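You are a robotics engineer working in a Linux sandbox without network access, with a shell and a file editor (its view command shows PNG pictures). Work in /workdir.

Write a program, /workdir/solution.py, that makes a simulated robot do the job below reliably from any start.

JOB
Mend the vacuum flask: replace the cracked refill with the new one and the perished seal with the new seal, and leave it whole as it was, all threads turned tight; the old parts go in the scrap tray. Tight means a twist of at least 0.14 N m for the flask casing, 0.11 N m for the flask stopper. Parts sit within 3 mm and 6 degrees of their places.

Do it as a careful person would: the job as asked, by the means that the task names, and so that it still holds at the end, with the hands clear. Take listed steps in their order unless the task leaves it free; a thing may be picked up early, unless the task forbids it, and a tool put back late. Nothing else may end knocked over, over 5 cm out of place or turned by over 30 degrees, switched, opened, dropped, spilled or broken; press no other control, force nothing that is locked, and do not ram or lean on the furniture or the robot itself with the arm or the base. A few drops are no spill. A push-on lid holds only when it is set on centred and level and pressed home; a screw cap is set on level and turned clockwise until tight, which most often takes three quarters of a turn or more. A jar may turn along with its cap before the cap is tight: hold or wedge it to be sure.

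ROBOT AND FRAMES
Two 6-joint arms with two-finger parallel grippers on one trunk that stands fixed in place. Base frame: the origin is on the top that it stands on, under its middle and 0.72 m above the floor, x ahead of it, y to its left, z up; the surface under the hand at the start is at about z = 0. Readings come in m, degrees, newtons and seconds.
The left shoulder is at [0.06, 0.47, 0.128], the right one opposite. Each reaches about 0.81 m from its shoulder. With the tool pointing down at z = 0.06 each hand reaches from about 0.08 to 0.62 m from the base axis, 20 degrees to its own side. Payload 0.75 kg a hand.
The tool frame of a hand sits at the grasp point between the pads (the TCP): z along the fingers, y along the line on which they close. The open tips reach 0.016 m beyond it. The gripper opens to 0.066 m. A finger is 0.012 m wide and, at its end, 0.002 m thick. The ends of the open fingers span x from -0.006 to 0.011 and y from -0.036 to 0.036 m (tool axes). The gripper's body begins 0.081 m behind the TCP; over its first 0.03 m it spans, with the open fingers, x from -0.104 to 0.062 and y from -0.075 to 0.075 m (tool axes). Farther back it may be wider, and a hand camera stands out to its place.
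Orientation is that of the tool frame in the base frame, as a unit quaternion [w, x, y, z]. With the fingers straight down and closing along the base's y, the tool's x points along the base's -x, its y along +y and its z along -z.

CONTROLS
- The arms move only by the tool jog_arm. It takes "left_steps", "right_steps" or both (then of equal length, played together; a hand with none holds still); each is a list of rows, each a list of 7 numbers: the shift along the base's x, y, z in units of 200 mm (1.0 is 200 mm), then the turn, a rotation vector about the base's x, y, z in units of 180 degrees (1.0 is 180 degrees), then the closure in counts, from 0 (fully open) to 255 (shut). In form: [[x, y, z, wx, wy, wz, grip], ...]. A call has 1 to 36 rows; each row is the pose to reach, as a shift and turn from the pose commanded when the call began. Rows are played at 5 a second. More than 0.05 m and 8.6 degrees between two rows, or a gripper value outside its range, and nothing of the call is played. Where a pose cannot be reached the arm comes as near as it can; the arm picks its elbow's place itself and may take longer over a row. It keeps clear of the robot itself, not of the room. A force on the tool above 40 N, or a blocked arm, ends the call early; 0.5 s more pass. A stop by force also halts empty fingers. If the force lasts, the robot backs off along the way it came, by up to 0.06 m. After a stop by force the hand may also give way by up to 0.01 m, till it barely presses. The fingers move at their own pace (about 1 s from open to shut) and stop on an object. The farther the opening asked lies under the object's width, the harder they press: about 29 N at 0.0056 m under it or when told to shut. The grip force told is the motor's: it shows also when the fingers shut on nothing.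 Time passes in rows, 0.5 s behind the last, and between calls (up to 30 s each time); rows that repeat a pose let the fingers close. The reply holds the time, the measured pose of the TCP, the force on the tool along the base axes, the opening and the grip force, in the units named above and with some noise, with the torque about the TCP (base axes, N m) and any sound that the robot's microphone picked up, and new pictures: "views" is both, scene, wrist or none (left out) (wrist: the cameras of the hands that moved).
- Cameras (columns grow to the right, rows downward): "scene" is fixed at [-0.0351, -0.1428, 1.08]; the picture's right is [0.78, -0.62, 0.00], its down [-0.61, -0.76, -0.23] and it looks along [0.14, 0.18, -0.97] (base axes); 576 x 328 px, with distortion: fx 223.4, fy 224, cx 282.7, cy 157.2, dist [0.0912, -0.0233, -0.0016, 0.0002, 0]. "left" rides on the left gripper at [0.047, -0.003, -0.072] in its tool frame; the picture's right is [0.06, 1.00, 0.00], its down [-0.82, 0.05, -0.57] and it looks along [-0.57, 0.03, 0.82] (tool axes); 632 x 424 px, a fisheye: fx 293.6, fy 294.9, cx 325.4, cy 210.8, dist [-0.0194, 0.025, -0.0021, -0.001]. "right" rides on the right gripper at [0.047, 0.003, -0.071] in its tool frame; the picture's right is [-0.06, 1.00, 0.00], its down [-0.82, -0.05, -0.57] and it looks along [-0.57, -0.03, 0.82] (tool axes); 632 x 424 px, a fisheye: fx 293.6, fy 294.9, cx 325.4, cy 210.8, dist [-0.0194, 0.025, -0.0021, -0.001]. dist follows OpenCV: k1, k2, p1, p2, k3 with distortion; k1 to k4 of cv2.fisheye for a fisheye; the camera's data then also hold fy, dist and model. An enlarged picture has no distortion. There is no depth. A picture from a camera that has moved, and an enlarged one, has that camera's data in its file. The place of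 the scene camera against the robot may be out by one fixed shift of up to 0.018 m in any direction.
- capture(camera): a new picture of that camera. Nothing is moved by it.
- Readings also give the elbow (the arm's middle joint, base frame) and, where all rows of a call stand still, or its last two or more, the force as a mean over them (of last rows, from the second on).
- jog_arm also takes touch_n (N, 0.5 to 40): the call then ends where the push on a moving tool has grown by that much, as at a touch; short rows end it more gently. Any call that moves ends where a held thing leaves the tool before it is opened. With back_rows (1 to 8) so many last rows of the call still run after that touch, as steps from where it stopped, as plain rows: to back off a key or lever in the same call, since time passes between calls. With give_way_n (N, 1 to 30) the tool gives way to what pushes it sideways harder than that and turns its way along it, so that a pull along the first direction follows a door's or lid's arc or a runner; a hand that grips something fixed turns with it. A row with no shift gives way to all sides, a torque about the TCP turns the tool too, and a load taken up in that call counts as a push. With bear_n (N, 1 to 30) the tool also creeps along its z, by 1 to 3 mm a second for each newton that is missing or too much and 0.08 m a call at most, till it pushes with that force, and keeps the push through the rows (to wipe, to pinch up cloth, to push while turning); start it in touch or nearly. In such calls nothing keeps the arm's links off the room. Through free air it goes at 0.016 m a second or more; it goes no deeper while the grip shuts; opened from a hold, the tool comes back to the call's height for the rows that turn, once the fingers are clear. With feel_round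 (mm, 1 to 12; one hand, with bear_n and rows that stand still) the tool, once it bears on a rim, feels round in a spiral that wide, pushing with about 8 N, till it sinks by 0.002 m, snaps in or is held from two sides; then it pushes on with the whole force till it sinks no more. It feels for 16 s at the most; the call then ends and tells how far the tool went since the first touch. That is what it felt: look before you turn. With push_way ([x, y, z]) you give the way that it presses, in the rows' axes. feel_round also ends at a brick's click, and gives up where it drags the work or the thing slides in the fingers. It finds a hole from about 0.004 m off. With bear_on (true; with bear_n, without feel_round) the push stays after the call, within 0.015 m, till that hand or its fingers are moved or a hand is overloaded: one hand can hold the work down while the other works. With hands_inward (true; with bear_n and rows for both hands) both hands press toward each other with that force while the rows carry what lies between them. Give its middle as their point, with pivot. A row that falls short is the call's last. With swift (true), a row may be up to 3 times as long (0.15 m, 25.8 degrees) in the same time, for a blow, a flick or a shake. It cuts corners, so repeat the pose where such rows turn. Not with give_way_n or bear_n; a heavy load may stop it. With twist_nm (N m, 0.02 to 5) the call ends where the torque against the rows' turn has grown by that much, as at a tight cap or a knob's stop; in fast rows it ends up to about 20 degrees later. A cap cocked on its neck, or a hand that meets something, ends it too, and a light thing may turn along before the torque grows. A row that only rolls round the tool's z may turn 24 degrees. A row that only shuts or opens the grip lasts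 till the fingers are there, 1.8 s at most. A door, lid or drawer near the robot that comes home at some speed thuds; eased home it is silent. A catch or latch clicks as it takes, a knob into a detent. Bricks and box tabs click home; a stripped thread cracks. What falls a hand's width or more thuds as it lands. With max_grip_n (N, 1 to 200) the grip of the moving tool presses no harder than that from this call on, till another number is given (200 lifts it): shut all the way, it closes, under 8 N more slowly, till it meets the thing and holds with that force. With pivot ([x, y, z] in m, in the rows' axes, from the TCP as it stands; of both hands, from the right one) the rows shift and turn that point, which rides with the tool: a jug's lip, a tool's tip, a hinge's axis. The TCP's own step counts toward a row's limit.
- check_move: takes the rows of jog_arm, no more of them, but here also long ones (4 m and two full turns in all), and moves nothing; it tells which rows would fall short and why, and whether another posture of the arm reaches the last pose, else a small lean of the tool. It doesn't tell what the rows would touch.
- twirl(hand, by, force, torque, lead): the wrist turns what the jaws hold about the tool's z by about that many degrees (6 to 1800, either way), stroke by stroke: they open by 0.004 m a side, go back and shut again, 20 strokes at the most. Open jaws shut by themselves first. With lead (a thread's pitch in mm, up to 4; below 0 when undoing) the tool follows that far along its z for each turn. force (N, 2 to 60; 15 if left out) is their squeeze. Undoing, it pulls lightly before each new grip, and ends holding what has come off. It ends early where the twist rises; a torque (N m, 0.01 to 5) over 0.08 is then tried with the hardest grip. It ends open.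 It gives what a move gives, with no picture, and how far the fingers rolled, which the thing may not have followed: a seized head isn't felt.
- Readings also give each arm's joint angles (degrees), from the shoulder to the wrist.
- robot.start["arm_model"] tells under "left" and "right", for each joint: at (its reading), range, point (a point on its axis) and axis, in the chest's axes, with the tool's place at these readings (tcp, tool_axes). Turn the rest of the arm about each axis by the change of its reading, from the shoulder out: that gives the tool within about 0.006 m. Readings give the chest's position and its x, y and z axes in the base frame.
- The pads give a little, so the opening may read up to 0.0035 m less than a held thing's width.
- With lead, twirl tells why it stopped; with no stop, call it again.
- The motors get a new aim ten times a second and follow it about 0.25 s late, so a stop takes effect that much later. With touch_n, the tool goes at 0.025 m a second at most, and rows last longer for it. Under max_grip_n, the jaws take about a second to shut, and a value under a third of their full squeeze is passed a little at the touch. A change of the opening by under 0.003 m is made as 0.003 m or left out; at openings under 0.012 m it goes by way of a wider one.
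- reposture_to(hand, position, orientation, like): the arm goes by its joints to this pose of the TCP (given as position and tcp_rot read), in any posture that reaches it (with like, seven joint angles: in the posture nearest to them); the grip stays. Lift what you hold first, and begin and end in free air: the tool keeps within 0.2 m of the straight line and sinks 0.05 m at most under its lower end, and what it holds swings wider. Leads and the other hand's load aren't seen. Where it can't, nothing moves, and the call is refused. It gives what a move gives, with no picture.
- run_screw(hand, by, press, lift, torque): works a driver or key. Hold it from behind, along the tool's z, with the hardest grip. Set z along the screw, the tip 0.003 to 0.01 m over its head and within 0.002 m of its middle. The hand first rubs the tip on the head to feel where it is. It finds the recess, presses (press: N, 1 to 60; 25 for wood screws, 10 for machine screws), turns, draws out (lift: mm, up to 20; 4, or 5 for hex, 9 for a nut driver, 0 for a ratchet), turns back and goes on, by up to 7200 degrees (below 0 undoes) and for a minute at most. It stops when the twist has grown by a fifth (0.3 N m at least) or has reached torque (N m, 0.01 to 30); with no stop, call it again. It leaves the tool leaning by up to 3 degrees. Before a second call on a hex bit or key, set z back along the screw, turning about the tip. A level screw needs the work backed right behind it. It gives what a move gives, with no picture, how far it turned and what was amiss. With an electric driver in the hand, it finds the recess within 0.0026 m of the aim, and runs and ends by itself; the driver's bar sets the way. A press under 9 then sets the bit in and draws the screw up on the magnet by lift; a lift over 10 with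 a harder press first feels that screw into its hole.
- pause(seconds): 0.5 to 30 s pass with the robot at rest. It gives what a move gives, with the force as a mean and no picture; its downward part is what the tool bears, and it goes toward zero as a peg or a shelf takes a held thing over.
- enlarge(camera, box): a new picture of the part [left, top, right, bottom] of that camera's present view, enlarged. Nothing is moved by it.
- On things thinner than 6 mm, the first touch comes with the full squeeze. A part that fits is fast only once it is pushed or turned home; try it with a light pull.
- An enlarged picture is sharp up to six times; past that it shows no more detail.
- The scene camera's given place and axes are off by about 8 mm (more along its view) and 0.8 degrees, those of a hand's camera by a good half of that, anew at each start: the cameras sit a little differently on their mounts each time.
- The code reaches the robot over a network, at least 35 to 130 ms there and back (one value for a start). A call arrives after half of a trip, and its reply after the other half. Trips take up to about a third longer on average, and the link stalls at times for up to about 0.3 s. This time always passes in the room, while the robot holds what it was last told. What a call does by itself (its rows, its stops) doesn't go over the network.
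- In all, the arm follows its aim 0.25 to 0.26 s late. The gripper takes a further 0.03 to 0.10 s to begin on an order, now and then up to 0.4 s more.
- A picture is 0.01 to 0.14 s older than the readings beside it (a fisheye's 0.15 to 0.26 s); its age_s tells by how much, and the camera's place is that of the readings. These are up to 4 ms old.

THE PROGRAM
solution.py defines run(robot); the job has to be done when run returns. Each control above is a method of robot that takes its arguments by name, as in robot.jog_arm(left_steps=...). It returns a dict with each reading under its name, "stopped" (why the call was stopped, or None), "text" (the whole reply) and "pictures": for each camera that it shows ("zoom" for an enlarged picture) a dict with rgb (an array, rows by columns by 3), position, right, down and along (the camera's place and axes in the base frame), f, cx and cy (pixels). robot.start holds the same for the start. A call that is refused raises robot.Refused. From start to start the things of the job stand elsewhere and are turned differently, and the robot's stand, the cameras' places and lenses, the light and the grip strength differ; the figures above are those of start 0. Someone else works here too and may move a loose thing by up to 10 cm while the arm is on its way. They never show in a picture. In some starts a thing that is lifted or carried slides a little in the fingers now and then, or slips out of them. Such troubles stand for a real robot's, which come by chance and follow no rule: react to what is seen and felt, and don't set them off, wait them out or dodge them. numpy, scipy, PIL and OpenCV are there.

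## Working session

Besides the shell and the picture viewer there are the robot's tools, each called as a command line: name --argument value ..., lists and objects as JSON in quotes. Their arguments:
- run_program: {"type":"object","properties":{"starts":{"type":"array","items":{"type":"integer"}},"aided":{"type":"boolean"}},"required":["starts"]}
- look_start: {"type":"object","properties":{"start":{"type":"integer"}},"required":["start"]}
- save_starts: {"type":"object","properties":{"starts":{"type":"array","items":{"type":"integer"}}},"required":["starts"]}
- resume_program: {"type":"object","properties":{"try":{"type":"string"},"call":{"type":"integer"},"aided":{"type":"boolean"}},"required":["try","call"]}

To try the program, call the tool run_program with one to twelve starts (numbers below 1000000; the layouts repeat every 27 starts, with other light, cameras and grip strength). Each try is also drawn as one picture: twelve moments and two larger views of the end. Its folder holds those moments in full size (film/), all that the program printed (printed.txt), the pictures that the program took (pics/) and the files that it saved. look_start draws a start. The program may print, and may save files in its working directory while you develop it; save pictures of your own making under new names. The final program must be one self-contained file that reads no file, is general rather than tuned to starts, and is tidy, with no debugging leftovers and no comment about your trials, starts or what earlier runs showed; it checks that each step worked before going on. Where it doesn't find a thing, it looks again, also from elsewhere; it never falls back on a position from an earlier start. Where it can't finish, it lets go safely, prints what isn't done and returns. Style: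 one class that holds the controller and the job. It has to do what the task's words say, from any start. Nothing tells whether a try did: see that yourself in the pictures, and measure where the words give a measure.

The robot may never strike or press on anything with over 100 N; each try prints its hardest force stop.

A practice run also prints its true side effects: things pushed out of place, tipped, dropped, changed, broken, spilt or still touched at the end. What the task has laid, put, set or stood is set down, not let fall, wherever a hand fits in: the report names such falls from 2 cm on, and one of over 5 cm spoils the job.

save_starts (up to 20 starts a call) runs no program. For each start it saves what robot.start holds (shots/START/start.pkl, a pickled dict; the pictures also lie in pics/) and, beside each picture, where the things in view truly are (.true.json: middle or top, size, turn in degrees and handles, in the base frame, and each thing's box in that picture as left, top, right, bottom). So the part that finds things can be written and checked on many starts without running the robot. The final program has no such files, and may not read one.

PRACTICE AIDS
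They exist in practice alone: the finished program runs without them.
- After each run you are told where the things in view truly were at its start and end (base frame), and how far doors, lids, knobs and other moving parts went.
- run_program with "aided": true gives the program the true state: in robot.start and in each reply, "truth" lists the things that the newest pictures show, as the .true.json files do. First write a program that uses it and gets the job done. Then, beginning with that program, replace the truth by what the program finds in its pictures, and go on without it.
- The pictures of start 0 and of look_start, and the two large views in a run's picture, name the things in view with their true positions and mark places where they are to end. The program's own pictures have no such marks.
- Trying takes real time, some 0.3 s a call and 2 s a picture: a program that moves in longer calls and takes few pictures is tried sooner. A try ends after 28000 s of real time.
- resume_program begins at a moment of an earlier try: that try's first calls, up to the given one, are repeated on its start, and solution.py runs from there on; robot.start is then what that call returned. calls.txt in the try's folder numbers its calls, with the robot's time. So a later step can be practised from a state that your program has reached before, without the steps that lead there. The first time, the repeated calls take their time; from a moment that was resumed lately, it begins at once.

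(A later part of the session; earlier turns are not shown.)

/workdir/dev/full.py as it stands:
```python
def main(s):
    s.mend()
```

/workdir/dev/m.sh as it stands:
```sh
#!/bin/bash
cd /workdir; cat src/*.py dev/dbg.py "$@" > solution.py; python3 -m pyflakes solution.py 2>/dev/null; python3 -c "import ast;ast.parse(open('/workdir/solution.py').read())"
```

```bash
cd /workdir; sed -n 1,320p src/g_skills.py
```

```text
    # ---- Handling ----

    def hold(self, hand, thing, base, axis=UP, shape=None, square=False):
        """Notes that the hand carries a part whose base is there; the pads square up one that hangs between them."""
        shape, (point, axes) = shape or thing.shape, self.pose(hand)
        base, axis = (base - point) @ axes, axis @ axes
        if square and not shape.aside.any():
            base, axis = base * [1, 0, 1], unit(axis * [1, 0, 1])
        end = min(shape.radius, shape.height / 2)
        middles = base + np.outer(np.linspace(end, shape.height - end, 5), axis) + PINCH
        hand.load = Record(thing=thing, shape=shape, base=base, axis=axis,
                           balls=np.column_stack([middles, [shape.radius] * 5]))

    def check_load(self, hand):
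        """Makes sure that the load is still there, and sees whether it has slid or swung in the fingers."""
        shape = hand.load.shape
        self.require(self.feels(hand, shape), f"the {hand.load.thing.name} has slipped from the fingers")
        if not self.sight_load(hand, hand, shape.height if shape is REFILL else shape.grip):
            self.sight_slid_load(hand)

    @staticmethod
    def load_dip(hand):
        """How far the fingers dip when the load is upright."""
        dip = np.degrees(np.arctan2(-hand.load.axis[2], -hand.load.axis[0]))
        return 90 if abs(dip - 90) < 12 else dip

    def feels(self, hand, shape):
        """Whether the fingers are shut on something as wide as this part."""
        return hand.closure == SHUT and shape.widths[0] < self.opening(hand) < shape.widths[1]

    def carries(self, hand, thing):
        return hand.load is not None and hand.load.thing is thing

    def held_foot(self):
        return self.load_pose(self.holder)[0]

    def upright(self, hand, base, axes):
        """The hand's pose, in about this attitude, that has the load upright with its base at a place."""
        axes = turned(np.cross(axes @ hand.load.axis, UP)) @ axes
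        return base - axes @ hand.load.base, axes

    def at_work(self, roll=0):
        """The worker's attitude over the work spot, clear of the holder."""
        return attitude(self.work.bearing + 180 + roll)

    def park(self, hand, may_ask=True):
        """Takes the hand back to its own side; true if it had to move."""
        mirror = 1 if hand.side == "left" else -1
        point = np.array([0.22, 0.4 * mirror, SAFE_HEIGHT])
        away = np.linalg.norm(self.pose(hand)[0] - point) > 0.03
        if away:
            self.travel(hand, point, attitude(-90 * mirror), may_ask)
        return away

    def make_way_for(self, hand):
        """Parks the other hand unless that is at work on something; true if it has moved."""
        other = self.other(hand)
        return not other.load and other.closure == OPEN and self.park(other, may_ask=False)

    def find(self, hand, thing, axes=None, dips=ANY_DIP):
        """Brings the hand over a standing thing and measures its place; one that is not there is searched for."""
        for _ in range(3):
            if thing.standing:
                facing = self.plan_pick(hand, thing, dips).axes if axes is None else axes
                self.travel(hand, self.way_in(thing, facing)[0], facing)
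                if self.measure(hand, thing):
                    return
            self.search(hand, thing)
            if thing.lying:
                self.pick_fallen(hand, thing)
                self.put_aside(hand)
        raise RuntimeError(f"the {thing.name} can't be made out")

    def reach_round(self, hand, thing, axes):
        """Takes the open fingers from over a thing that was just found down to where they grip it."""
        self.travel(hand, self.way_in(thing, axes)[0], axes)
        self.settle(hand, self.way_in(thing, axes)[1], axes, 0.0015)
        self.require(self.measure(hand, thing), f"the {thing.name} is no longer in its place")
        self.grip(hand, thing.shape.gape)
        self.settle(hand, self.way_in(thing, axes)[1], axes)
        self.go_straight(hand, self.way_in(thing, axes)[2], axes, step=0.01 if thing.shape.aside.any() else 0.02)

    def lift(self, hand, thing, base, axis=UP):
        """Shuts the fingers on a thing whose base is there and lifts it a little."""
        self.grip(hand, 0, thing.shape.squeeze)
        self.require(self.feels(hand, thing.shape), f"the fingers missed the {thing.name}")
        self.hold(hand, thing, base, axis, square=True)
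        thing.standing, thing.lying = False, None
        self.rise(hand, self.pose(hand)[0][2] + 0.02)

    def pick(self, hand, thing, dips=(90,)):
        """Takes a standing thing that was just found."""
        plan = self.plan_pick(hand, thing, dips)
        self.require(plan.risk < 6, f"there is no room to take the {thing.name}")
        self.reach_round(hand, thing, plan.axes)
        self.lift(hand, thing, thing.place)

    def pick_fallen(self, hand, thing):
        """Takes a part that lies on its side, with the fingers leaning toward its base so that it can be stood up."""
        shape, found = thing.shape, thing.lying
        alongs, dips = np.array([(grip - shape.height / 2, dip) for grip in (shape.grip, 0.085) for dip in (120, 110, 100, 90)]).T
        grips = found.middle + np.outer(alongs, found.axis) - 0.007 * UP
        risks = self.risk(hand, grips, attitude(bearing_of(found.axis), dips)) + 0.01 * (120 - dips) - 10 * alongs
        best = risks.argmin()
        self.require(risks[best] < 12, f"there is no room to take the fallen {thing.name}")
        self.travel(hand, grips[best] + 0.1 * UP, attitude(bearing_of(found.axis), dips[best]))
        for height in (shape.radius + 0.02, 0):
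            view = self.close_up(hand, found.middle + np.outer([-0.5, 0.5], found.axis * shape.height), shape.radius + 0.015)
            found = match_fallen(view, shape, found.middle, found.axis)
            self.debug_fallen(thing, [found])
            self.require(found.share > 0.25, f"the fallen {thing.name} is no longer in its place")
            grip, axes = found.middle + found.axis * alongs[best] - 0.007 * UP, attitude(bearing_of(found.axis), dips[best])
            self.settle(hand, grip + (shape.radius + 0.02) * UP, axes)
            self.go_straight(hand, grip + height * UP, axes)
        self.lift(hand, thing, found.middle - found.axis * shape.height / 2, found.axis)
        self.rise(hand, 0.1)

    def lift_off(self, hand):
        """Takes a load that is over the flask straight up till it is seen to be clear of it."""
        for _ in range(5):
            base = self.load_pose(hand)[0]
            short = self.flask.shape.height + 0.024 - base[2]
            if not self.flask.standing or apart(base, self.flask.place) > 0.03 or short < 0.008:
                return
            self.go_straight(hand, *self.upright(hand, self.flask.place + UP * (base[2] + short), self.pose(hand)[1]), 0.004)
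            self.check_load(hand)

    def withdraw(self, hand, height):
        """Takes open fingers up to a height; from round a wide part they first step aside, so as not to brush it."""
        point, axes = self.pose(hand)
        if any(thing.standing and thing.shape.stand_back and apart(point, thing.place) < 0.012
               and point[2] < thing.shape.height for thing in self.things):
            self.go_straight(hand, point + 0.024 * np.cross(UP, axes[:, 1]) + 0.008 * UP, axes, 0.004, 0.03)
        self.rise(hand, height)

    def let_go(self, hand, width=None):
        """Opens the fingers and takes them up clear of the load."""
        load, (base, axis) = hand.load, self.load_pose(hand)
        self.grip(hand, width or load.shape.gape)
        hand.load = None
        self.withdraw(hand, base[2] + load.shape.height * max(axis[2], 0) + 0.025 + 0.05 * np.hypot(*axis[:2]))
        self.grip(hand, WIDEST)

    def bring(self, hand, base, axes):
        """Carries the load till it hangs upright with its base at a place, and checks it there."""
        self.travel(hand, *self.upright(hand, base, axes))
        self.check_load(hand)
        self.require(self.load_pose(hand)[1][2] > 0.98, f"the {hand.load.thing.name} has swung in the fingers")

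    def set_down(self, hand, plan):
        """Carries the load to the planned spot and stands it there."""
        thing = hand.load.thing
        self.bring(hand, plan.spot + 0.025 * UP, plan.axes)
        for force in (4, 10):
            bears = self.push_down(hand, *self.upright(hand, plan.spot - 0.008 * UP, plan.axes), force)
            if self.load_pose(hand)[0][2] < 0.008:
                break
        self.require(bears and self.feels(hand, hand.load.shape), f"the {thing.name} didn't meet the table")
        self.put(thing, self.load_pose(hand)[0] * [1, 1, 0], 0.003)
        self.let_go(hand)

    def put_aside(self, hand, good=0.0):
        """Stands the load where it is out of the way and easily taken again."""
        self.lift_off(hand)
        self.set_down(hand, self.choose_spot(hand, hand.load.thing, self.load_pose(hand)[0] * [1, 1, 0], self.load_dip(hand),
                                             lambda: sum(self.waiting_risks(self.work).values()), good))

    def make_room(self, *things):
        """The worker moves those of the waiting parts that stand in the way of the work, or are hard to take."""
        hand = self.worker
        for thing in things:
            if not thing.standing:
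                self.find(hand, thing)
            if self.waiting_risks(self.work)[thing.name] > self.moving_risk(thing):
                self.find(hand, thing)
                self.pick(hand, thing, ANY_DIP)
                self.put_aside(hand)

    def fetch(self, thing):
        """The worker takes a waiting part from straight above; one that stands or sits badly for that is moved first."""
        hand = self.worker
        if self.carries(hand, thing) and (self.load_dip(hand) != 90 or hand.load.base[2] > thing.shape.grip + 0.015):
            self.put_aside(hand)
        if not self.carries(hand, thing):
            self.find(hand, thing)
            if self.plan_pick(hand, thing).risk > self.plan_pick(hand, thing, ANY_DIP).risk + 2 * MOVING_RISK:
                self.pick(hand, thing, ANY_DIP)
                self.put_aside(hand)
                self.find(hand, thing)
            self.pick(hand, thing)

    def take_from_side(self, hold, thing):
        """The holder looks at what stands on the work spot, comes in level and grips a part of it."""
        hand, flask, way = self.holder, self.flask, toward(self.work.bearing)
        axes = attitude(self.work.bearing, hold.dip)
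        if self.carries(hand, thing):
            return
        self.back_out()
        self.travel(hand, flask.place + UP * (hold.height + 0.035) - 0.075 * way, axes)
        self.require(self.measure(hand, flask), "the flask is no longer in its place")
        self.settle(hand, flask.place + UP * (hold.height + 0.006) - 0.045 * way, axes, 0.0015)
        self.require(self.measure(hand, flask), "the flask is no longer in its place")
        self.go_straight(hand, flask.place + UP * hold.height + hold.past * way, axes)
        self.grip(hand, 0, hold.shape.squeeze)
        self.require(self.feels(hand, hold.shape), f"the holder missed the {thing.name}")
        self.lean_down(hand)
        if flask.shape is FOOT:
            self.measure(hand, flask)
        self.hold(hand, thing, flask.place + UP * hold.base, shape=hold.shape)
        self.work.rest = self.joints(hand)

    def back_out(self):
        """If the holder is at the flask, it opens and leaves the way it came."""
        hand = self.holder
        point, axes = self.pose(hand)
        if apart(point, self.flask.place) < 0.04 and point[2] < 0.16:
            self.grip(hand, WIDEST)
            hand.load = None
            self.go_straight(hand, point - 0.065 * toward(self.work.bearing) + 0.025 * UP, axes, 0.004, 0.03)

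    def swing_back(self, way):
        """With the worker's fingers open round the casing, the holder rights the foot and the worker swings back."""
        hand, flask = self.worker, self.flask
        self.grip(hand, WIDEST)
        if apart(self.pose(hand)[0], flask.place) > 0.012 or self.pose(hand)[0][2] > FLASK.grip + 0.025:
            self.put(self.casing, flask.place + UP * (CASING_SEAT + self.casing_height() - self.work.closed), 0.002)
            self.casing.standing = False
            self.reach_round(hand, self.casing, self.at_work())
        if np.linalg.norm(self.pose(self.holder, self.work.rest)[0] - self.pose(self.holder)[0]) > 0.0025:
            self.glide(self.holder, *self.pose(self.holder, self.work.rest))
            self.lean_down(self.holder)
        self.settle(hand, self.casing_middle(), self.at_work(-way * STROKE / 2), 0.0015)

    def stroke(self, way, **options):
        """One turn of the worker's wrist on the casing: way 1 undoes it, -1 does it up; true if a twist ended it."""
        self.swing_back(way)
        twisted = self.roll(self.worker, way * STROKE, **options)
        self.require(self.feels(self.worker, CASING) and self.feels(self.holder, FOOT), "a hand has lost the flask")
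        return twisted

    def nip_up(self):
        """Turns the casing on in small steps; true once it stands against its stop."""
        hand, twists = self.worker, [0.0]
        self.swing_back(-1)
        while len(twists) < 32 and (len(twists) < 10 or max(twists[-3:]) > TIGHT):
            self.roll(hand, -2 if twists[-1] < HOME_TWIST else 0)
            twists.append(self.reading[hand.side + "_wrist_torque"][2])
            if np.mean(twists[-2:]) > HOME_TWIST - 0.02 or sum(twist > 1.6 * TIGHT for twist in twists) > 14:
                self.debug_twists(twists)
                self.roll(hand, 2)
                print(f"The casing is tight at {twists[-1]:.2f} N m.")
                return True
        self.debug_twists(twists)
        return False

    def lower_on_foot(self, seat, axes):
        """Lowers the worker's load from just over the held foot to its seat, steered by the holder's camera."""
        hand, name = self.worker, self.worker.load.thing.name
        for offset in (0, 0.001, -0.001, 0.002, -0.002):
            miss = offset * toward(self.work.bearing)
            for height in (0.052, 0.044):
                self.settle(hand, *self.upright(hand, self.held_foot() + miss + UP * height, axes))
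                self.require(self.sight_load(self.holder, hand, 0.045), f"the {name} can't be seen over the foot")
            self.push_down(hand, *self.upright(hand, self.held_foot() + miss + UP * (seat - 0.004), axes), force=6)
            if self.load_pose(hand)[0][2] - self.held_foot()[2] < seat + 0.0025:
                return
            self.rise(hand, self.pose(hand)[0][2] + 0.012)
        raise RuntimeError(f"the {name} doesn't go home on the foot")

    def press_top(self, width, force, roll=0):
        """Presses on top of the flask with the fingertips; tells how much higher than it should it stands then."""
        hand, top, axes = self.worker, self.flask.place + UP * self.flask.shape.height, self.at_work(roll)
        self.grip(hand, width)
        self.settle(hand, top + 0.01 * UP, axes)
        self.push_down(hand, top - 0.006 * UP, axes, force)
        proud = self.pose(hand)[0][2] - top[2]
        self.rise(hand, top[2] + max(proud, 0) + HOVER)
        self.grip(hand, WIDEST)
        return proud

    def place_tray(self, views, least, most):
        """Finds the tray in these views; its new place counts if that is between so far from the old one."""
        found = find_tray([self.place_view(view) for view in views], apart(map_points(), self.tray.place) < most)
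        if found.merit > 0.12 and apart(found.place, self.tray.place) >= least:
            found.bearing += 180 * round((self.tray.bearing - found.bearing) / 180)
            self.tray = found

    def lay_in_tray(self, aside, turn, dip):
        """The holder lays its load on the floor of the tray."""
        hand, load = self.holder, self.holder.load
        plan = self.plan_tray(aside, turn, dip)
        axis = plan.axes @ load.axis
        middle = plan.spot + UP * (load.shape.height / 2 * abs(axis[2]) + load.shape.radius * np.hypot(*axis[:2]))
        point = middle - axis * load.shape.height / 2 - plan.axes @ load.base
        self.travel(hand, point + 0.05 * UP, plan.axes)
        self.settle(hand, point + 0.035 * UP, plan.axes, 0.002)
        for force in (4, 10):
            bears = self.push_down(hand, point - 0.012 * UP, plan.axes, force, 0.004)
            laid = bears and self.pose(hand)[0][2] < point[2] + 0.012
            if laid:
                break
        self.require(self.feels(hand, load.shape), f"the {load.thing.name} has slipped from the fingers")
        if laid:
            self.let_go(hand, min(load.shape.gape, 2 * load.shape.radius + 0.012))
            load.thing.place[:] = plan.spot
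        else:
            self.rise(hand, point[2] + 0.06)
            self.check_load(hand)
        self.place_tray(self.survey(hand, STATIONS[:4]), 0.035, 0.15)
        self.require(laid and gap_to_tray(self.tray, plan.spot) < -0.01, f"the {load.thing.name} is not in the tray")

    # ---- The job ----

    def look_around(self):
        for hand in self.hands:
            self.rise(hand, SAFE_HEIGHT - 0.02)
            self.find_own_fingers(hand)
            self.park(hand)
        for stations in (STATIONS, MORE_STATIONS):
```

```bash
cd /workdir; sed -n 321,620p src/g_skills.py; cat dev/dbg.py
```

```text
            for hand in self.hands:
                self.overviews += self.survey(hand, stations)
                self.park(hand)
            self.take_stock()
            missing = [thing.name for thing in (self.flask, self.refill, self.seal) if not thing.standing]
            missing += ["scrap tray"] * int(self.tray.merit < 0.1)
            if not missing:
                break
        self.require(not missing, "not found: " + ", ".join(missing))
        self.holder, self.worker = sorted(self.hands, key=lambda hand: self.reach_of(hand, self.tray.place))

    def grip_flask(self):
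        """Stands the flask where both hands can work on it, and the spare parts out of their way, and takes hold of it."""
        hand, flask = self.worker, self.flask
        if hand.load:
            self.put_aside(hand)
        for thing in [part for part in (self.refill, self.seal) if not part.standing] + [flask]:
            self.find(hand, thing)
        self.work = self.choose_work_spot()
        if apart(self.work.spot, flask.place) > 0.005:
            self.pick(hand, flask, ANY_DIP)
            flask.place[:] = self.work.spot
            self.set_down(hand, Record(**vars(self.plan_pick(hand, flask, [self.load_dip(hand)])), spot=self.work.spot))
        self.make_room(self.refill, self.seal)
        self.find(hand, flask, self.at_work())
        self.require(apart(flask.place, self.work.spot) < 0.015, "the flask is not on the work spot")
        self.take_from_side(FOOT_HOLD, flask)
        self.work.closed = self.casing_height()

    def pull_casing(self):
        """Tries whether a light pull lifts the casing from the foot; the worker then carries it."""
        hand, flask = self.worker, self.flask
        if not self.feels(hand, CASING):
            self.swing_back(0)
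            self.grip(hand, 0)
        self.nudge(hand, UP * 0.02, step=0.004)
        if self.casing_height() < self.work.closed + 0.01:
            self.nudge(hand, -UP * 0.02, step=0.004)
            return False
        self.hold(hand, self.casing, self.pose(hand)[0] - UP * (FLASK.grip - THREAD_START), square=True)
        flask.shape = SEALED
        self.put(flask, flask.place, 0.003)
        self.lean_down(self.holder)
        return True

    def unscrew_casing(self):
        """Turns the casing off stroke by stroke, till it can be lifted."""
        for _ in range(24):
            loose = self.casing_height() > self.work.closed + 0.004
            if loose and self.pull_casing():
                return
            self.stroke(1, twist_nm=0.35 if loose else 2.0)
        raise RuntimeError("the casing doesn't come off")

    def park_casing(self):
        hand = self.worker
        if self.flask.shape is FLASK:
            self.unscrew_casing()
        if self.carries(hand, self.casing):
            self.put_aside(hand, sum(self.waiting_risks(self.work).values()))
        else:
            self.make_room(self.casing)

    def pull_old_seal(self):
        """The holder keeps the old refill down while the worker pulls the seal off its neck."""
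        hand, flask, axes = self.worker, self.flask, self.at_work()
        if flask.shape is SEALED:
            self.find(hand, flask, axes)
            self.take_from_side(REFILL_HOLD, self.old_refill)
            self.reach_round(hand, flask, axes)
            self.grip(hand, 0)
            self.require(self.feels(hand, OLD_SEAL), "the fingers missed the perished seal")
            point, (held, held_axes) = self.pose(hand)[0], self.pose(self.holder)
            for _ in range(14):
                self.glide(self.holder, held - 0.002 * UP, held_axes)
                self.glide(hand, point + 0.007 * UP, axes)
                pulled = (self.pose(hand)[0] - point - self.pose(self.holder)[0] + held)[2]
                if pulled > 0.0045:
                    break
            self.settle(self.holder, held, held_axes, 0.002)
            self.require(pulled > 0.0045, "the perished seal doesn't come off")
            self.hold(hand, self.old_seal, flask.place + UP * SEAL_SEAT + self.pose(hand)[0] - point)
            flask.shape = UNSEALED
        if hand.load:
            self.pass_on(self.old_seal, ANY_DIP, 2 * MOVING_RISK)
        self.place_tray([view for view in self.overviews if view.hand is self.holder], 0, 0.03)
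        self.work.side = min((1, -1), key=lambda side: self.plan_tray(0.02 * side, 0, 100).risk
                             + self.plan_tray(-0.037 * side, 90, 90).risk)

    def pass_on(self, thing, dips, at_most=np.inf):
        """The worker stands its load where the holder can take it at one of these dips, or at so much risk elsewhere."""
        hand = self.worker
        self.lift_off(hand)
        self.set_down(hand, self.choose_spot(hand, thing, self.flask.place, self.load_dip(hand),
                                             lambda: min(self.plan_pick(self.holder, thing, dips, others=[]).risk, at_most)))

    def take_for_scrap(self, thing, dips):
        """Gets an old part into the holder's hand from wherever it is; false if it turns up in the tray."""
        holder, worker = self.holder, self.worker
        if not holder.load and not worker.load:
            nearest = min(self.hands, key=lambda hand: self.reach_of(hand, thing.place))
            if not thing.standing:
                self.search(nearest, thing)
            if gap_to_tray(self.tray, thing.place) < -0.015:
                return False
            if thing.lying:
                self.pick_fallen(nearest, thing)
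            elif self.plan_pick(holder, thing, dips, others=[]).risk > 2 * MOVING_RISK:
                self.find(worker, thing)
                self.pick(worker, thing, ANY_DIP)
        if worker.load:
            self.pass_on(thing, dips)
        self.park(worker)
        if not holder.load:
            self.find(holder, thing, dips=dips)
            self.pick(holder, thing, dips)
        return True

    def scrap_old_refill(self):
        hand, flask = self.holder, self.flask
        if flask.shape is UNSEALED:
            self.take_from_side(REFILL_HOLD, self.old_refill)
            flask.shape = FOOT
        if self.take_for_scrap(self.old_refill, (10, 30)):
            self.lift_off(hand)
            self.lay_in_tray(0.02 * self.work.side, 0, 90 + self.load_dip(hand))

    def scrap_old_seal(self):
        if self.take_for_scrap(self.old_seal, ANY_DIP):
            self.lay_in_tray(-0.037 * self.work.side, 90, self.load_dip(self.holder))

    def fit_new_refill(self):
        hand, flask = self.worker, self.flask
        if not self.carries(self.holder, flask):
            self.find(hand, flask)
            self.park(hand)
            self.take_from_side(FOOT_HOLD, flask)
        if flask.shape is FOOT:
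            self.fetch(self.refill)
            self.bring(hand, flask.place + UP * 0.075, self.at_work())
            self.lower_on_foot(SOCKET_FLOOR, self.at_work())
            self.let_go(hand)
            flask.shape = UNSEALED
        self.confirm(self.refill, FOOT)

    def confirm(self, thing, without):
        """The worker makes sure that a part which it has just fitted is there, and measures the flask with it."""
        hand, flask = self.worker, self.flask
        self.put(flask, flask.place, 0.002)
        self.travel(hand, self.way_in(flask, self.at_work())[0], self.at_work())
        self.require(self.has_on(hand, thing, without), f"the {thing.name} is not on the flask")
        self.require(self.measure(hand, flask), f"the {thing.name} doesn't sit as it should")

    def lower_on_neck(self):
        """Sets the new seal on the refill's neck, which it looks at past the seal."""
        hand, flask, axes = self.worker, self.flask, self.at_work()
        for offset in ([0, 0, 0], [0, 0, 0], [0.0012, 0, 0], [-0.0012, 0, 0], [0, 0.0012, 0], [0, -0.0012, 0]):
            self.lift_off(hand)
            self.bring(hand, flask.place + UP * 0.183, axes)
            self.measure(hand, flask)
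            self.go_straight(hand, *self.upright(hand, flask.place + offset + UP * 0.163, axes), step=0.01)
            self.push_down(hand, *self.upright(hand, flask.place + offset + UP * SEAL_SEAT, axes), step=0.002)
            self.check_load(hand)
            base, axis = self.load_pose(hand)
            self.debug_neck(base, axis)
            if base[2] < SEAL_SEAT + 0.0073 and axis[2] > 0.99:
                return
        raise RuntimeError("the new seal doesn't go onto the neck")

    def fit_new_seal(self):
        hand, flask = self.worker, self.flask
        if flask.shape is UNSEALED:
            self.fetch(self.seal)
            self.lower_on_neck()
            self.let_go(hand)
            flask.shape = SEALED
        self.require(any(self.press_top(0.029, force, roll) < 0.0013 for force, roll in ((17, 0), (27, 30), (27, -30))),
                     "the new seal doesn't go home")
        self.confirm(self.seal, UNSEALED)

    def put_casing_on(self):
        hand, flask, axes = self.worker, self.flask, self.at_work(STROKE / 2)
        if flask.shape is FLASK:
            return
        self.fetch(self.casing)
        self.lift_off(hand)
        self.bring(hand, flask.place + UP * 0.185, axes)
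        self.settle(hand, *self.upright(hand, flask.place + UP * 0.178, axes))
        self.require(not self.push_down(hand, *self.upright(hand, flask.place + UP * 0.14, axes), step=0.006),
                     "the casing meets the seal")
        self.go_straight(hand, *self.upright(hand, flask.place + UP * 0.08, axes), 0.002)
        self.check_load(hand)
        self.lower_on_foot(THREAD_START, axes)
        self.nudge(hand, -0.003 * UP)
        self.roll(hand, -STROKE)
        self.put(flask, self.load_pose(hand)[0] * [1, 1, 0], 0.001)
        flask.shape, hand.load = FLASK, None

    def tighten_casing(self):
        """Turns the casing down till the twist rises, and then in small steps against its stop."""
        self.put_casing_on()
        self.require(any(self.stroke(-1, twist_nm=0.2) and self.nip_up() for _ in range(20)), "the casing doesn't get tight")
        if self.casing_height() > self.work.closed + 0.0018:
            self.unscrew_casing()
            raise RuntimeError("the casing got tight before it was home")

    def finish(self):
        """Checks that the flask stands whole with its cup home, and takes the hands clear."""
        hand, flask = self.worker, self.flask
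        self.grip(hand, WIDEST)
        self.withdraw(hand, FLASK.height + HOVER)
        self.put(flask, flask.place, 0.003)
        self.find(hand, flask, self.at_work())
        self.require(self.press_top(0.03, 12) < 0.002, "the cup stands proud")
        self.back_out()
        self.put(flask, flask.place, 0.003)
        self.find(hand, flask, self.at_work())
        for hand in (self.worker, self.holder):
            self.park(hand)

    def has_on(self, hand, thing, without):
        """Looks whether a part is on the flask, or whether that has the given shape without it, and notes which."""
        flask = self.flask
        view = self.close_up(hand, flask.place + np.outer([0, thing.stage.height + 0.01], UP), 0.04)
        shares = [match(view, shape, flask.place, UP, loosely(0.004, 1.5)).share for shape in (thing.stage, without)]
        self.debug_stage(view, thing, shares)
        flask.shape = without if shares[1] > max(shares[0], 0.55) else thing.stage
        thing.place[:] = flask.place
        return flask.shape is thing.stage

    def recover(self):
        """After a step went wrong: takes empty hands up and clear, and notes what has left the fingers."""
        self.call("pause", seconds=1.0)
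        for hand in self.hands:
            if hand.load and self.feels(hand, hand.load.shape):
                continue
            lost, base = (hand.load.thing, self.load_pose(hand)[0]) if hand.load else (None, None)
            hand.load = None
            if hand is self.holder and self.work:
                self.back_out()
            self.grip(hand, WIDEST if self.opening(hand) > 0.03 else 0.022)
            self.withdraw(hand, FLASK.height + 0.03)
            self.grip(hand, WIDEST)
            if lost:
                print(f"The {lost.name} has left the {hand.side} hand.")
                if lost.stage and apart(base, self.flask.place) < 0.025:
                    self.travel(hand, *self.lookout(hand))
                    self.has_on(hand, lost, self.flask.shape)
                lost.place[:] = base * [1, 1, 0]

    def lookout(self, hand):
        """A pose from which the hand sees the whole flask, even with its casing loose."""
        if hand is self.worker:
            return self.flask.place + 0.25 * UP + 0.03 * toward(self.work.bearing), self.at_work()
        return self.flask.place + 0.14 * UP - 0.09 * toward(self.work.bearing), attitude(self.work.bearing, 45)

    def give_up(self):
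        """Sets down what the hands carry and takes them clear."""
        if self.work:
            self.back_out()
        for hand in self.hands:
            if hand.load and not self.attempt(lambda: self.put_aside(hand), 1):
                point, axes = self.pose(hand)
                self.push_down(hand, point * [1, 1, 0], axes, step=0.006)
                self.let_go(hand)
        for hand in self.hands:
            self.park(hand)

    def attempt(self, step, tries=4):
        """Runs a step, and again after recovering if it fails; true once it has worked."""
        for _ in range(tries):
            try:
                if self.in_trouble:
                    self.recover()
                self.in_trouble = False
                step()
                return True
            except Exception as trouble:
                print(f"{step.__name__}: {trouble}")
                self.debug_trouble()
                self.in_trouble = True
        return False

    def mend(self):
        scrapping = [self.scrap_old_refill, self.scrap_old_seal]
        steps = [self.look_around, self.grip_flask, self.unscrew_casing, self.park_casing, self.pull_old_seal, *scrapping,
                 self.fit_new_refill, self.fit_new_seal, self.put_casing_on, self.tighten_casing, self.finish]
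        for step in list(steps):
            if self.attempt(step):
                steps.remove(step)
                continue
            self.attempt(self.give_up, 2)
            # The flask can still be mended with an old part astray.
            if step not in scrapping or self.flask.shape is not FOOT:
                break
        print("Not done: " + ", ".join(step.__name__ for step in steps) if steps else "The flask is mended.")

import pickle, os, time, traceback
np.set_printoptions(precision=4, suppress=True, linewidth=200)
OUT=open('out.txt','w'); LOG=open('more.txt','w')
def say(*a): print(*a,file=OUT,flush=True); note(*a)
_print=print
def note(*a): _print(*a,file=LOG,flush=True)
def print(*a,file=None,flush=False):
    if file is None: _print(*a); _print('>>',*a,file=OUT,flush=True); note('>>',*a)
    else: _print(*a,file=file,flush=True)
def mm(v): return (np.asarray(v)*1000).round(1)
SHAPES=dict(FLASK=FLASK,CASING=CASING,REFILL=REFILL,NEW_SEAL=NEW_SEAL,OLD_SEAL=OLD_SEAL,SEALED=SEALED,UNSEALED=UNSEALED,FOOT=FOOT)
for _k,_v in SHAPES.items(): _v.key=_k
class Dbg(FlaskMender):
    skip=()
    def __init__(s,robot):
        s.n=0; s.k=0; s.truth={}; s.log=[]; s.fits=[]; s.quiet=False; s.was={}
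        if 'left' not in (robot.start.get('pictures') or {}) or 'right' not in robot.start['pictures']: robot.start['pictures']=pickle.load(open('/workdir/shots/0/start.pkl','rb'))['pictures']
        super().__init__(robot); s.note(robot.start)
    def note(s,r):
        for t in r.get('truth') or []:
            if 'centre' in t:
                n=t['name']; old=s.truth.get(n); s.truth[n]=t
                if old and np.linalg.norm(np.subtract(old['centre'],t['centre']))>0.012 and not any(h.load and apart(s.pose(h)[0],np.array(t['centre']))<0.05 for h in s.hands): (say if n in('flask foot','scrap tray') or old['foot_top_z'][0]<0.003 else note)(f'   ~~ [{s.n}] {n} moved',old['centre'],t['centre'],'tilt',t['tilt'])
    def call(s,control,**kw):
        s.n+=1
        try: r=super().call(control,**kw)
        except s.robot.Refused as e: say(f'   !! [{s.n}] REFUSED',control,str(e)[:300]); raise
        s.note(r); s.log.append((s.n,control,kw,{k:v for k,v in r.items() if k not in('pictures','text')}))
        odd=[x[:110] for x in r['text'].split('\n') if not x.startswith(('left_','right_','chest','time_s','left joints','right joints','truth','stops so far')) and 'times; it has' not in x and x.strip() and x!='taken']
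        if odd: (note if 'torque grew' in odd[0] and len(odd)==1 else say)(f'   !! [{s.n}]',control,odd)
        return r
    def show(s,h,tag='',out=say):
        L=s.reading; p,R=s.pose(h); n=h.side
        out(f"[{s.n}] {tag} {n[0]} p={mm(p)} z={np.degrees(R[:2,2]).round(1)} F={L[n+'_ft_force']} T={L[n+'_wrist_torque']} o={L[n+'_opening']} gf={L[n+'_grip_force']}")
    def tr(s,*names,out=say):
        for n,t in s.truth.items():
            if any(a in n for a in names) and 'carton' not in n: out('   T',n,t['centre'],'yaw',t['yaw'],'tilt',t['tilt'],t['foot_top_z'])
    def snap(s,h,tag=None):
        s.call('pause',seconds=0.5); r=s.call('capture',camera=h if isinstance(h,str) else h.side); rgb=list(r['pictures'].values())[0]['rgb']
        cv2.imwrite(f'snap{s.n:03d}{tag or ""}.jpg',cv2.cvtColor(rgb,cv2.COLOR_RGB2BGR))
    def keep(s,h,points,margin,tag):
        v=s.close_up(h,np.array(points),margin); cv2.imwrite(f'snap{s.n:03d}{tag}.jpg',cv2.cvtColor(v.rgb,cv2.COLOR_RGB2BGR)); s.fits.append(dict(name=tag,n=s.n,view=plain(v),truth=dict(s.truth))); return v
    def plan_route(s,hand,goal):
        c,g=super().plan_route(hand,goal)
        if g<0.012: (say if g<0.004 else note)(f'   [{s.n}] route {hand.side} gap {g*1000:.0f} to',mm(s.pose(hand,goal)[0]))
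        return c,g
    def travel(s,hand,point,axes,*a,**k):
        if np.isnan(s.solve(hand,point,axes)).any(): say(f'   [{s.n}] first branch out',mm(point),np.degrees(inverse(hand.side,point-axes@PINCH-hand.errors[6:9],axes)-hand.errors[:6]).round())
        r=super().travel(hand,point,axes,*a,**k); d=np.degrees(s.joints(hand)-s.solve(hand,point,axes))
        if np.abs(d).max()>6: say(f'   [{s.n}] travel ended off',d.round(0),'at',np.degrees(s.joints(hand)).round(0))
        return r
    def casing_height(s):
        h=super().casing_height(); note(f'   [{s.n}] casing edge {h*1000:.1f}'); return h
    def grip(s,h,width,force=200):
        super().grip(h,width,force)
        if not width: s.show(h,'grip',note)
    def push_down(s,h,point,*a,**k):
        r=super().push_down(h,point,*a,**k); s.show(h,f'pushed {r} off {mm(s.pose(h)[0]-point)}',note); return r
    def press_top(s,*a):
        r=super().press_top(*a); note(f'   [{s.n}] proud',mm(r)); return r
    def overview(s,h):
        v=super().overview(h); s.lastview=v
        if s.worker: s.fits.append(dict(name='over',n=s.n,view=plain(v),truth=dict(s.truth))); cv2.imwrite(f'snap{s.n:03d}.jpg',cv2.cvtColor(v.rgb,cv2.COLOR_RGB2BGR))
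        return v
    def place_tray(s,*a):
        super().place_tray(*a); t=s.truth.get('scrap tray'); e=mm(s.tray.place[:2]-t['centre'][:2]) if t else np.zeros(2)
        (say if np.abs(e).max()>20 else note)(f'   [{s.n}] tray merit {s.tray.merit:.2f} err',e,t and (s.tray.bearing-t['yaw'])%180-90)
    def debug_slid(s,view,hand,found):
        b,a=s.load_pose(hand); (say if np.linalg.norm(found.base-b)>0.005 or found.merit<1.2 else note)(f'   [{s.n}] slid? {hand.load.shape.key} best {found.share:.2f} {found.rim_share:.2f} {found.merit:.2f} off',mm(found.base-b),'swing %.0f'%np.degrees(np.arccos(min(1,a@found.axis))))
        s.fits.append(dict(name='slid'+hand.load.shape.key,n=s.n,view=plain(view),base=found.base,axis=found.axis,place=b,truth=dict(s.truth),pose=s.pose(hand),load=(hand.load.base,hand.load.axis)))
    def debug_middle(s,view,found):
        m=found.base+found.axis*(FLASK.grip-found.base[2]); (say if found.share<0.65 else note)(f'   [{s.n}] middle {found.share:.2f} off',mm(m-s.flask.place)[:2],'base z',mm(found.base[2]),'tilt',np.degrees(found.axis[:2]).round(1),'hand',mm(s.pose(s.worker)[0]-m))
    def debug_neck(s,base,axis): note(f'   [{s.n}] on neck',mm(base-s.flask.place-SEAL_SEAT*UP),np.degrees(axis[:2]).round(1)); s.tr('new seal','new refill',out=note)
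    def debug_stage(s,view,thing,shares):
        (note if shares[0]>shares[1]+0.15 and thing is s.seal else say)(f'   [{s.n}] stage {thing.name}',np.round(shares,2)); cv2.imwrite(f'snap{s.n:03d}.jpg',cv2.cvtColor(view.rgb,cv2.COLOR_RGB2BGR))
    def debug_fallen(s,thing,fits): say(f'   [{s.n}] fallen',[(round(f.share,2),mm(f.middle).round().tolist(),round(bearing_of(f.axis))) for f in fits])
    def debug_twists(s,t): note('   twists',t)
    def debug_trouble(s):
        note(traceback.format_exc()); say(f'   [{s.n}] at',' < '.join(f.name for f in traceback.extract_tb(__import__('sys').exc_info()[2])[:0:-1] if f.name!='require'))
        for h in s.hands: s.show(h,out=note)
        s.tr('flask','refill','seal',out=note); s.troubles=getattr(s,'troubles',0)+1
        if s.troubles>MAXTROUBLE: raise KeyboardInterrupt
    def debug_peak(s,thing,place,merit): note(f'   peak {thing.name}',mm(place),round(merit,2))
    def debug_surprise(s,x):
        if x>12 and not s.quiet: (say if x>25 else note)(f'      [{s.n}] surprise {x:.0f}')
    def debug_fit(s,view,thing,found,shape=None):
        s.quiet=view.fisheye is not None
        if s.quiet: return
        s.k+=1; im=cv2.cvtColor(view.rgb,cv2.COLOR_RGB2BGR).copy(); shape=shape or thing.shape
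        for p in project(view,outline(view,shape,found.base,found.axis)[0]): cv2.circle(im,(int(p[0]*8),int(p[1]*8)),9,(0,255,0),-1,cv2.LINE_AA,3)
        cv2.imwrite(f'fit{s.n:03d}.jpg',im); h=shape.height
        (say if found.share<0.66 else note)(f'   [{s.n}] fit {view.hand.side[0]} {shape.key} {found.share:.2f} off',mm(found.base+found.axis*h-thing.place-UP*h),'tilt',np.degrees(found.axis[:2]).round(1))
        s.fits.append(dict(name=shape.key,n=s.n,view=plain(view),base=found.base,axis=found.axis,place=thing.place.copy(),truth=dict(s.truth)))
    def debug_load(s,view,carrier,found):
        b,a=s.load_pose(carrier); shape=carrier.load.shape; im=cv2.cvtColor(view.rgb,cv2.COLOR_RGB2BGR).copy()
        for p in project(view,outline(view,shape,found.base,found.axis)[0]): cv2.circle(im,(int(p[0]*8),int(p[1]*8)),9,(0,255,0),-1,cv2.LINE_AA,3)
        cv2.imwrite(f'fit{s.n:03d}.jpg',im)
        (say if view.hand is not carrier and (found.share<0.7 or np.linalg.norm(found.base-b)>0.005) else note)(f'   [{s.n}] load {view.hand.side[0]} sees {shape.key} {found.share:.2f} {found.rim_share:.2f} off',mm(found.base-b),'tilt',np.degrees(found.axis[:2]).round(1),'was',np.degrees(a[:2]).round(1))
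        s.fits.append(dict(name='load'+shape.key,n=s.n,view=plain(view),base=found.base,axis=found.axis,place=b,truth=dict(s.truth)))
    def save(s,name):
        d={k:v for k,v in vars(s).items() if k not in('robot','log','fits','reading','skip','lastview','troubles','play')}
        pickle.dump(d,open(f'state_{name}.pkl','wb')); note(f'== saved {name} at call {s.n} t={s.reading["time_s"]}'); s.marks=getattr(s,'marks',[])+[f'{name[:14]} {s.n}']
    def load(s,run,name):
        import glob
        vars(s).update(pickle.load(open(glob.glob(f'/workdir/runs/{run}/state_{name}.pkl')[0],'rb'))); s.marks=[]; s.in_trouble=False
        for h in s.hands:
            h.errors=s.belief[h.slots[0]:h.slots[-1]+1]
            if h.load: h.load.shape=SHAPES[h.load.shape.key]
        for t in s.things: t.place=s.belief[t.slots[0]:t.slots[-1]+1]; t.shape=SHAPES[t.shape.key]; t.stage=dict((a,c) for a,b,c in THINGS)[t.name]; t.lying=getattr(t,'lying',None)
        if s.work and not hasattr(s.work,'side'): s.work.side=1
        for v in s.overviews:
            if not hasattr(v,'table_colour'): v.table_colour=v.hand.table_colour
        s.skip=name
    def attempt(s,step,*a):
        if s.skip:
            if step.__name__==s.skip: s.skip=()
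            return True
        r=super().attempt(step,*a)
        if r: s.save(step.__name__); s.tr('flask','refill','seal',out=note)
        if step.__name__==UNTIL: raise KeyboardInterrupt
        return r
    def dump(s): pickle.dump(dict(log=s.log,fits=s.fits),open('log.pkl','wb')); say('| '+', '.join(getattr(s,'marks',[])),'| calls',s.n,'t',s.reading['time_s'])
def plain(v): return {k:(x.side if k=='hand' else None if k=='load' else x) for k,x in vars(v).items()}
MAXTROUBLE=4; UNTIL=None
def run(robot):
    s=Dbg(robot)
    try: main(s)
    except KeyboardInterrupt: pass
    except Exception: say(traceback.format_exc()[-900:])
    s.dump()
FAULTS=[]
def with_faults(s):
    """FAULTS: list of dict(name, when(s,hand,base), mode)"""
    orig=s.play
    def play(hand,poses,closure=None,**o):
        f=next((f for f in FAULTS if hand.load and hand.load.thing.name==f['name']),None)
        if f and closure is None and len(poses):
            q=s.joints(hand)
            for k,(p,a) in enumerate(poses):
                j=inverse(hand.side,p,a,q[3]); pt,ax=s.pose(hand,j); base=pt+ax@hand.load.base
                if f['when'](s,hand,base):
                    FAULTS.remove(f); tcp,axes=s.read_pose(hand); part=[x for pair in zip([(tcp,axes),*poses[:k+3]],poses[:k+3]) for x in poses_between(*pair,0.048,0.145)][-36:]
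                    w=closure_for(min(WIDEST,s.opening(hand)+0.012))
                    rows=[[*((p-tcp)/0.2).tolist(),*(turn_between(axes,a)/np.pi).tolist(),SHUT if i<len(part)-3 else w] for i,(p,a) in enumerate(part)]
                    s.call('jog_arm',**{hand.side+'_steps':rows},views='none'); s.call('pause',seconds=1.0); orig(hand,[s.read_pose(hand)],SHUT)
                    say(f'   [{s.n}] FAULT dropped {f["name"]} at',mm(base)); s.call('capture',camera='scene'); s.tr(f['name'].split()[-1],'cup')
                    raise RuntimeError('the held thing left the tool')
        return orig(hand,poses,closure,**o)
    s.play=play

def knock(s,h,t,bearing,far=0.075):
    ax=attitude(bearing_of(t.place-SHOULDER[h.side])); p=t.place+UP*(t.shape.height-0.025)-toward(bearing)*(t.shape.radius+0.03)
    s.grip(h,0); s.travel(h,p+0.07*UP,ax); s.glide(h,p,ax); s.nudge(h,toward(bearing)*(0.03+far),step=0.01); s.nudge(h,0.08*UP); s.grip(h,WIDEST); s.call('capture',camera='scene'); say(f'[{s.n}] knocked'); s.tr(t.name.split()[-1],'cup')
```

```bash
cd /workdir; cp -r src src_v7; dev/m.sh dev/full.py; cat dev/o.sh
```

```text
#!/bin/bash
# brief logs of a batch
cd /workdir; for d in runs/$1_start*; do echo "#### ${d##*/}"; grep -v "^>> The \(casing is tight\|flask is mended\)\|surprise" $d/out.txt | cut -c1-${2:-170}; done
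```

run_program --starts '[9,13,14,20,22,24]' --aided true

```text
start 9: the program ran to its end; ended at 202 s after 131 calls; force stops 0; side effects: none; picture: runs/061_start9/film.png
truly, at the start (base frame, m): flask foot middle [0.138, -0.079, 0.018], turned -59.0 degrees; new refill middle [0.025, -0.116, 0.073], turned 119.0 degrees; new seal middle [0.237, -0.302, 0.006], turned -56.0 degrees; flask casing middle [0.138, -0.079, 0.103], turned -59.0 degrees; flask cup middle [0.138, -0.079, 0.179], turned -59.0 degrees; scrap tray top [0.11, 0.174, 0.004], turned -100.0 degrees; leaflet middle [0.362, 0.062, 0.133], turned -93.0 degrees; mug middle [0.55, -0.37, 0.048], turned 110.0 degrees
truly, at the end (base frame, m): flask foot middle [0.142, -0.186, 0.018], turned -62.0 degrees; new refill middle [0.025, -0.116, 0.073], turned 119.0 degrees; new seal middle [0.237, -0.302, 0.006], turned -56.0 degrees; flask casing middle [0.142, -0.186, 0.103], turned -62.0 degrees; flask cup middle [0.142, -0.186, 0.179], turned -62.0 degrees; scrap tray top [0.11, 0.174, 0.004], turned -100.0 degrees; scrap tray middle [0.11, 0.174, 0.015], turned -100.0 degrees; mug middle [0.55, -0.37, 0.048], turned 110.0 degrees; leaflet middle [0.362, 0.062, 0.133], turned -93.0 degrees
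grip_flask: the left hand has no free way
grip_flask: the left hand has no free way
grip_flask: the left hand has no free way
grip_flask: the left hand has no free way
Not done: grip_flask, unscrew_casing, park_casing, pull_old_seal, scrap_old_refill, scrap_old_seal, fit_new_refill, fit_new_seal, put_casing_on, tighten_casing, finish

start 13: the program ran to its end; ended at 925 s after 700 calls; force stops 0; side effects: none; picture: runs/061_start13/film.png
truly, at the start (base frame, m): flask foot middle [0.0, -0.149, 0.018], turned -116.0 degrees; new refill middle [-0.084, -0.269, 0.073], turned 163.0 degrees; new seal middle [0.026, -0.296, 0.006], turned 175.0 degrees; flask casing middle [0.0, -0.149, 0.103], turned -116.0 degrees; flask cup middle [0.0, -0.149, 0.179], turned -116.0 degrees; scrap tray top [0.02, 0.174, 0.004], turned -90.0 degrees; mug middle [0.45, -0.37, 0.048], turned 110.0 degrees; carton of flask cups middle [0.44, -0.6, 0.045], turned -85.0 degrees; leaflet middle [0.315, 0.093, 0.133], turned -98.0 degrees
truly, at the end (base frame, m): flask foot middle [0.155, -0.273, 0.018], turned -131.0 degrees; new refill middle [0.154, -0.273, 0.085], turned 139.0 degrees; new seal middle [0.154, -0.273, 0.155], turned -155.0 degrees; flask casing middle [0.155, -0.273, 0.103], turned -90.0 degrees; flask cup middle [0.155, -0.273, 0.179], turned -90.0 degrees; cracked refill middle [0.024, 0.15, 0.028], turned -90.0 degrees; perished seal middle [0.024, 0.212, 0.01], turned -86.0 degrees; scrap tray top [0.019, 0.173, 0.004], turned -90.0 degrees; mug middle [0.45, -0.37, 0.048], turned 110.0 degrees; carton of flask cups middle [0.44, -0.6, 0.045], turned -85.0 degrees; leaflet middle [0.315, 0.093, 0.133], turned -98.0 degrees
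The casing is tight at 0.48 N m.
The flask is mended.

start 14: the program ran to its end; ended at 1064 s after 798 calls; force stops 0; side effects: none; picture: runs/061_start14/film.png
truly, at the start (base frame, m): flask foot middle [0.117, -0.073, 0.018], turned 136.0 degrees; new refill middle [0.083, 0.262, 0.073], turned -173.0 degrees; new seal middle [0.157, 0.093, 0.006], turned -124.0 degrees; flask casing middle [0.117, -0.073, 0.103], turned 136.0 degrees; flask cup middle [0.117, -0.073, 0.179], turned 136.0 degrees; scrap tray top [-0.001, -0.239, 0.004], turned 102.0 degrees
truly, at the end (base frame, m): flask foot middle [0.182, 0.204, 0.018], turned 152.0 degrees; new refill middle [0.183, 0.203, 0.085], turned -141.0 degrees; new seal middle [0.183, 0.203, 0.155], turned 158.0 degrees; flask casing middle [0.182, 0.204, 0.103], turned -180.0 degrees; flask cup middle [0.182, 0.204, 0.179], turned -180.0 degrees; cracked refill middle [-0.009, -0.221, 0.028], turned 105.0 degrees; perished seal middle [0.011, -0.279, 0.01], turned 94.0 degrees; scrap tray top [-0.002, -0.239, 0.004], turned 102.0 degrees; scrap tray middle [-0.002, -0.239, 0.015], turned 102.0 degrees
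The casing is tight at 0.49 N m.
The flask is mended.

start 20: the program ran to its end; ended at 516 s after 388 calls; force stops 0; side effects: vac refill old is still touched; picture: runs/061_start20/film.png
truly, at the start (base frame, m): flask foot middle [0.1, 0.137, 0.018], turned 79.0 degrees; new refill middle [0.016, 0.228, 0.073], turned -55.0 degrees; new seal middle [0.208, 0.229, 0.006], turned 34.0 degrees; flask casing middle [0.1, 0.137, 0.103], turned 79.0 degrees; flask cup middle [0.1, 0.137, 0.179], turned 79.0 degrees; scrap tray top [0.019, -0.228, 0.004], turned 51.0 degrees
truly, at the end (base frame, m): flask foot middle [0.099, 0.136, 0.018], turned 73.0 degrees; new refill middle [0.016, 0.228, 0.073], turned -55.0 degrees; new seal middle [0.208, 0.229, 0.006], turned 34.0 degrees; flask casing middle [-0.03, 0.13, 0.079], turned -53.0 degrees; flask cup middle [-0.03, 0.13, 0.155], turned -53.0 degrees; cracked refill middle [0.233, -0.016, 0.161], turned 5.0 degrees; perished seal middle [0.116, 0.214, 0.006], turned -161.0 degrees; scrap tray middle [0.019, -0.228, 0.015], turned 51.0 degrees
scrap_old_refill: the right arm finds no way to turn its wrist over
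scrap_old_refill: the right arm finds no way to turn its wrist over
scrap_old_refill: the right arm finds no way to turn its wrist over
scrap_old_refill: the right arm finds no way to turn its wrist over
<lambda>: the cracked refill has swung in the fingers

start 22: the program ran to its end; ended at 253 s after 165 calls; force stops 0; side effects: none; picture: runs/061_start22/film.png
truly, at the start (base frame, m): flask foot middle [0.184, 0.281, 0.018], turned 117.0 degrees; new refill middle [0.153, 0.139, 0.073], turned 79.0 degrees; new seal middle [0.25, -0.018, 0.006], turned 161.0 degrees; flask casing middle [0.184, 0.281, 0.103], turned 117.0 degrees; flask cup middle [0.184, 0.281, 0.179], turned 117.0 degrees; scrap tray top [0.134, -0.206, 0.004], turned 54.0 degrees; scrap tray middle [0.134, -0.206, 0.015], turned 54.0 degrees
truly, at the end (base frame, m): flask foot middle [0.072, 0.249, 0.018], turned 87.0 degrees; new refill middle [0.237, 0.141, 0.073], turned 91.0 degrees; new seal middle [0.25, -0.018, 0.006], turned 161.0 degrees; flask casing middle [0.072, 0.249, 0.103], turned 87.0 degrees; flask cup middle [0.072, 0.249, 0.179], turned 87.0 degrees; scrap tray top [0.134, -0.206, 0.004], turned 54.0 degrees; scrap tray middle [0.134, -0.206, 0.015], turned 54.0 degrees
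grip_flask: the right hand has no free way
grip_flask: the right hand has no free way
grip_flask: the right hand has no free way
grip_flask: the right hand has no free way
Not done: grip_flask, unscrew_casing, park_casing, pull_old_seal, scrap_old_refill, scrap_old_seal, fit_new_refill, fit_new_seal, put_casing_on, tighten_casing, finish

start 24: the program ran to its end; ended at 1000 s after 784 calls; force stops 0; side effects: none; picture: runs/061_start24/film.png
truly, at the start (base frame, m): flask foot middle [0.119, 0.019, 0.018], turned 73.0 degrees; new refill middle [0.2, 0.045, 0.073], turned 100.0 degrees; new seal middle [0.039, 0.2, 0.006], turned 68.0 degrees; flask casing middle [0.119, 0.019, 0.103], turned 73.0 degrees; flask cup middle [0.119, 0.019, 0.179], turned 73.0 degrees; scrap tray top [0.139, -0.221, 0.004], turned 127.0 degrees; scrap tray middle [0.139, -0.221, 0.015], turned 127.0 degrees
truly, at the end (base frame, m): flask foot middle [0.257, 0.153, 0.018], turned 128.0 degrees; new refill middle [0.256, 0.153, 0.085], turned 52.0 degrees; flask casing middle [0.257, 0.153, 0.103], turned 173.0 degrees; flask cup middle [0.257, 0.153, 0.179], turned 173.0 degrees; cracked refill middle [0.148, -0.227, 0.028], turned 126.0 degrees; perished seal middle [0.112, -0.176, 0.01], turned -27.0 degrees; scrap tray top [0.139, -0.22, 0.004], turned 127.0 degrees; scrap tray middle [0.139, -0.22, 0.015], turned 127.0 degrees
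The casing is tight at 0.39 N m.
The flask is mended.
```

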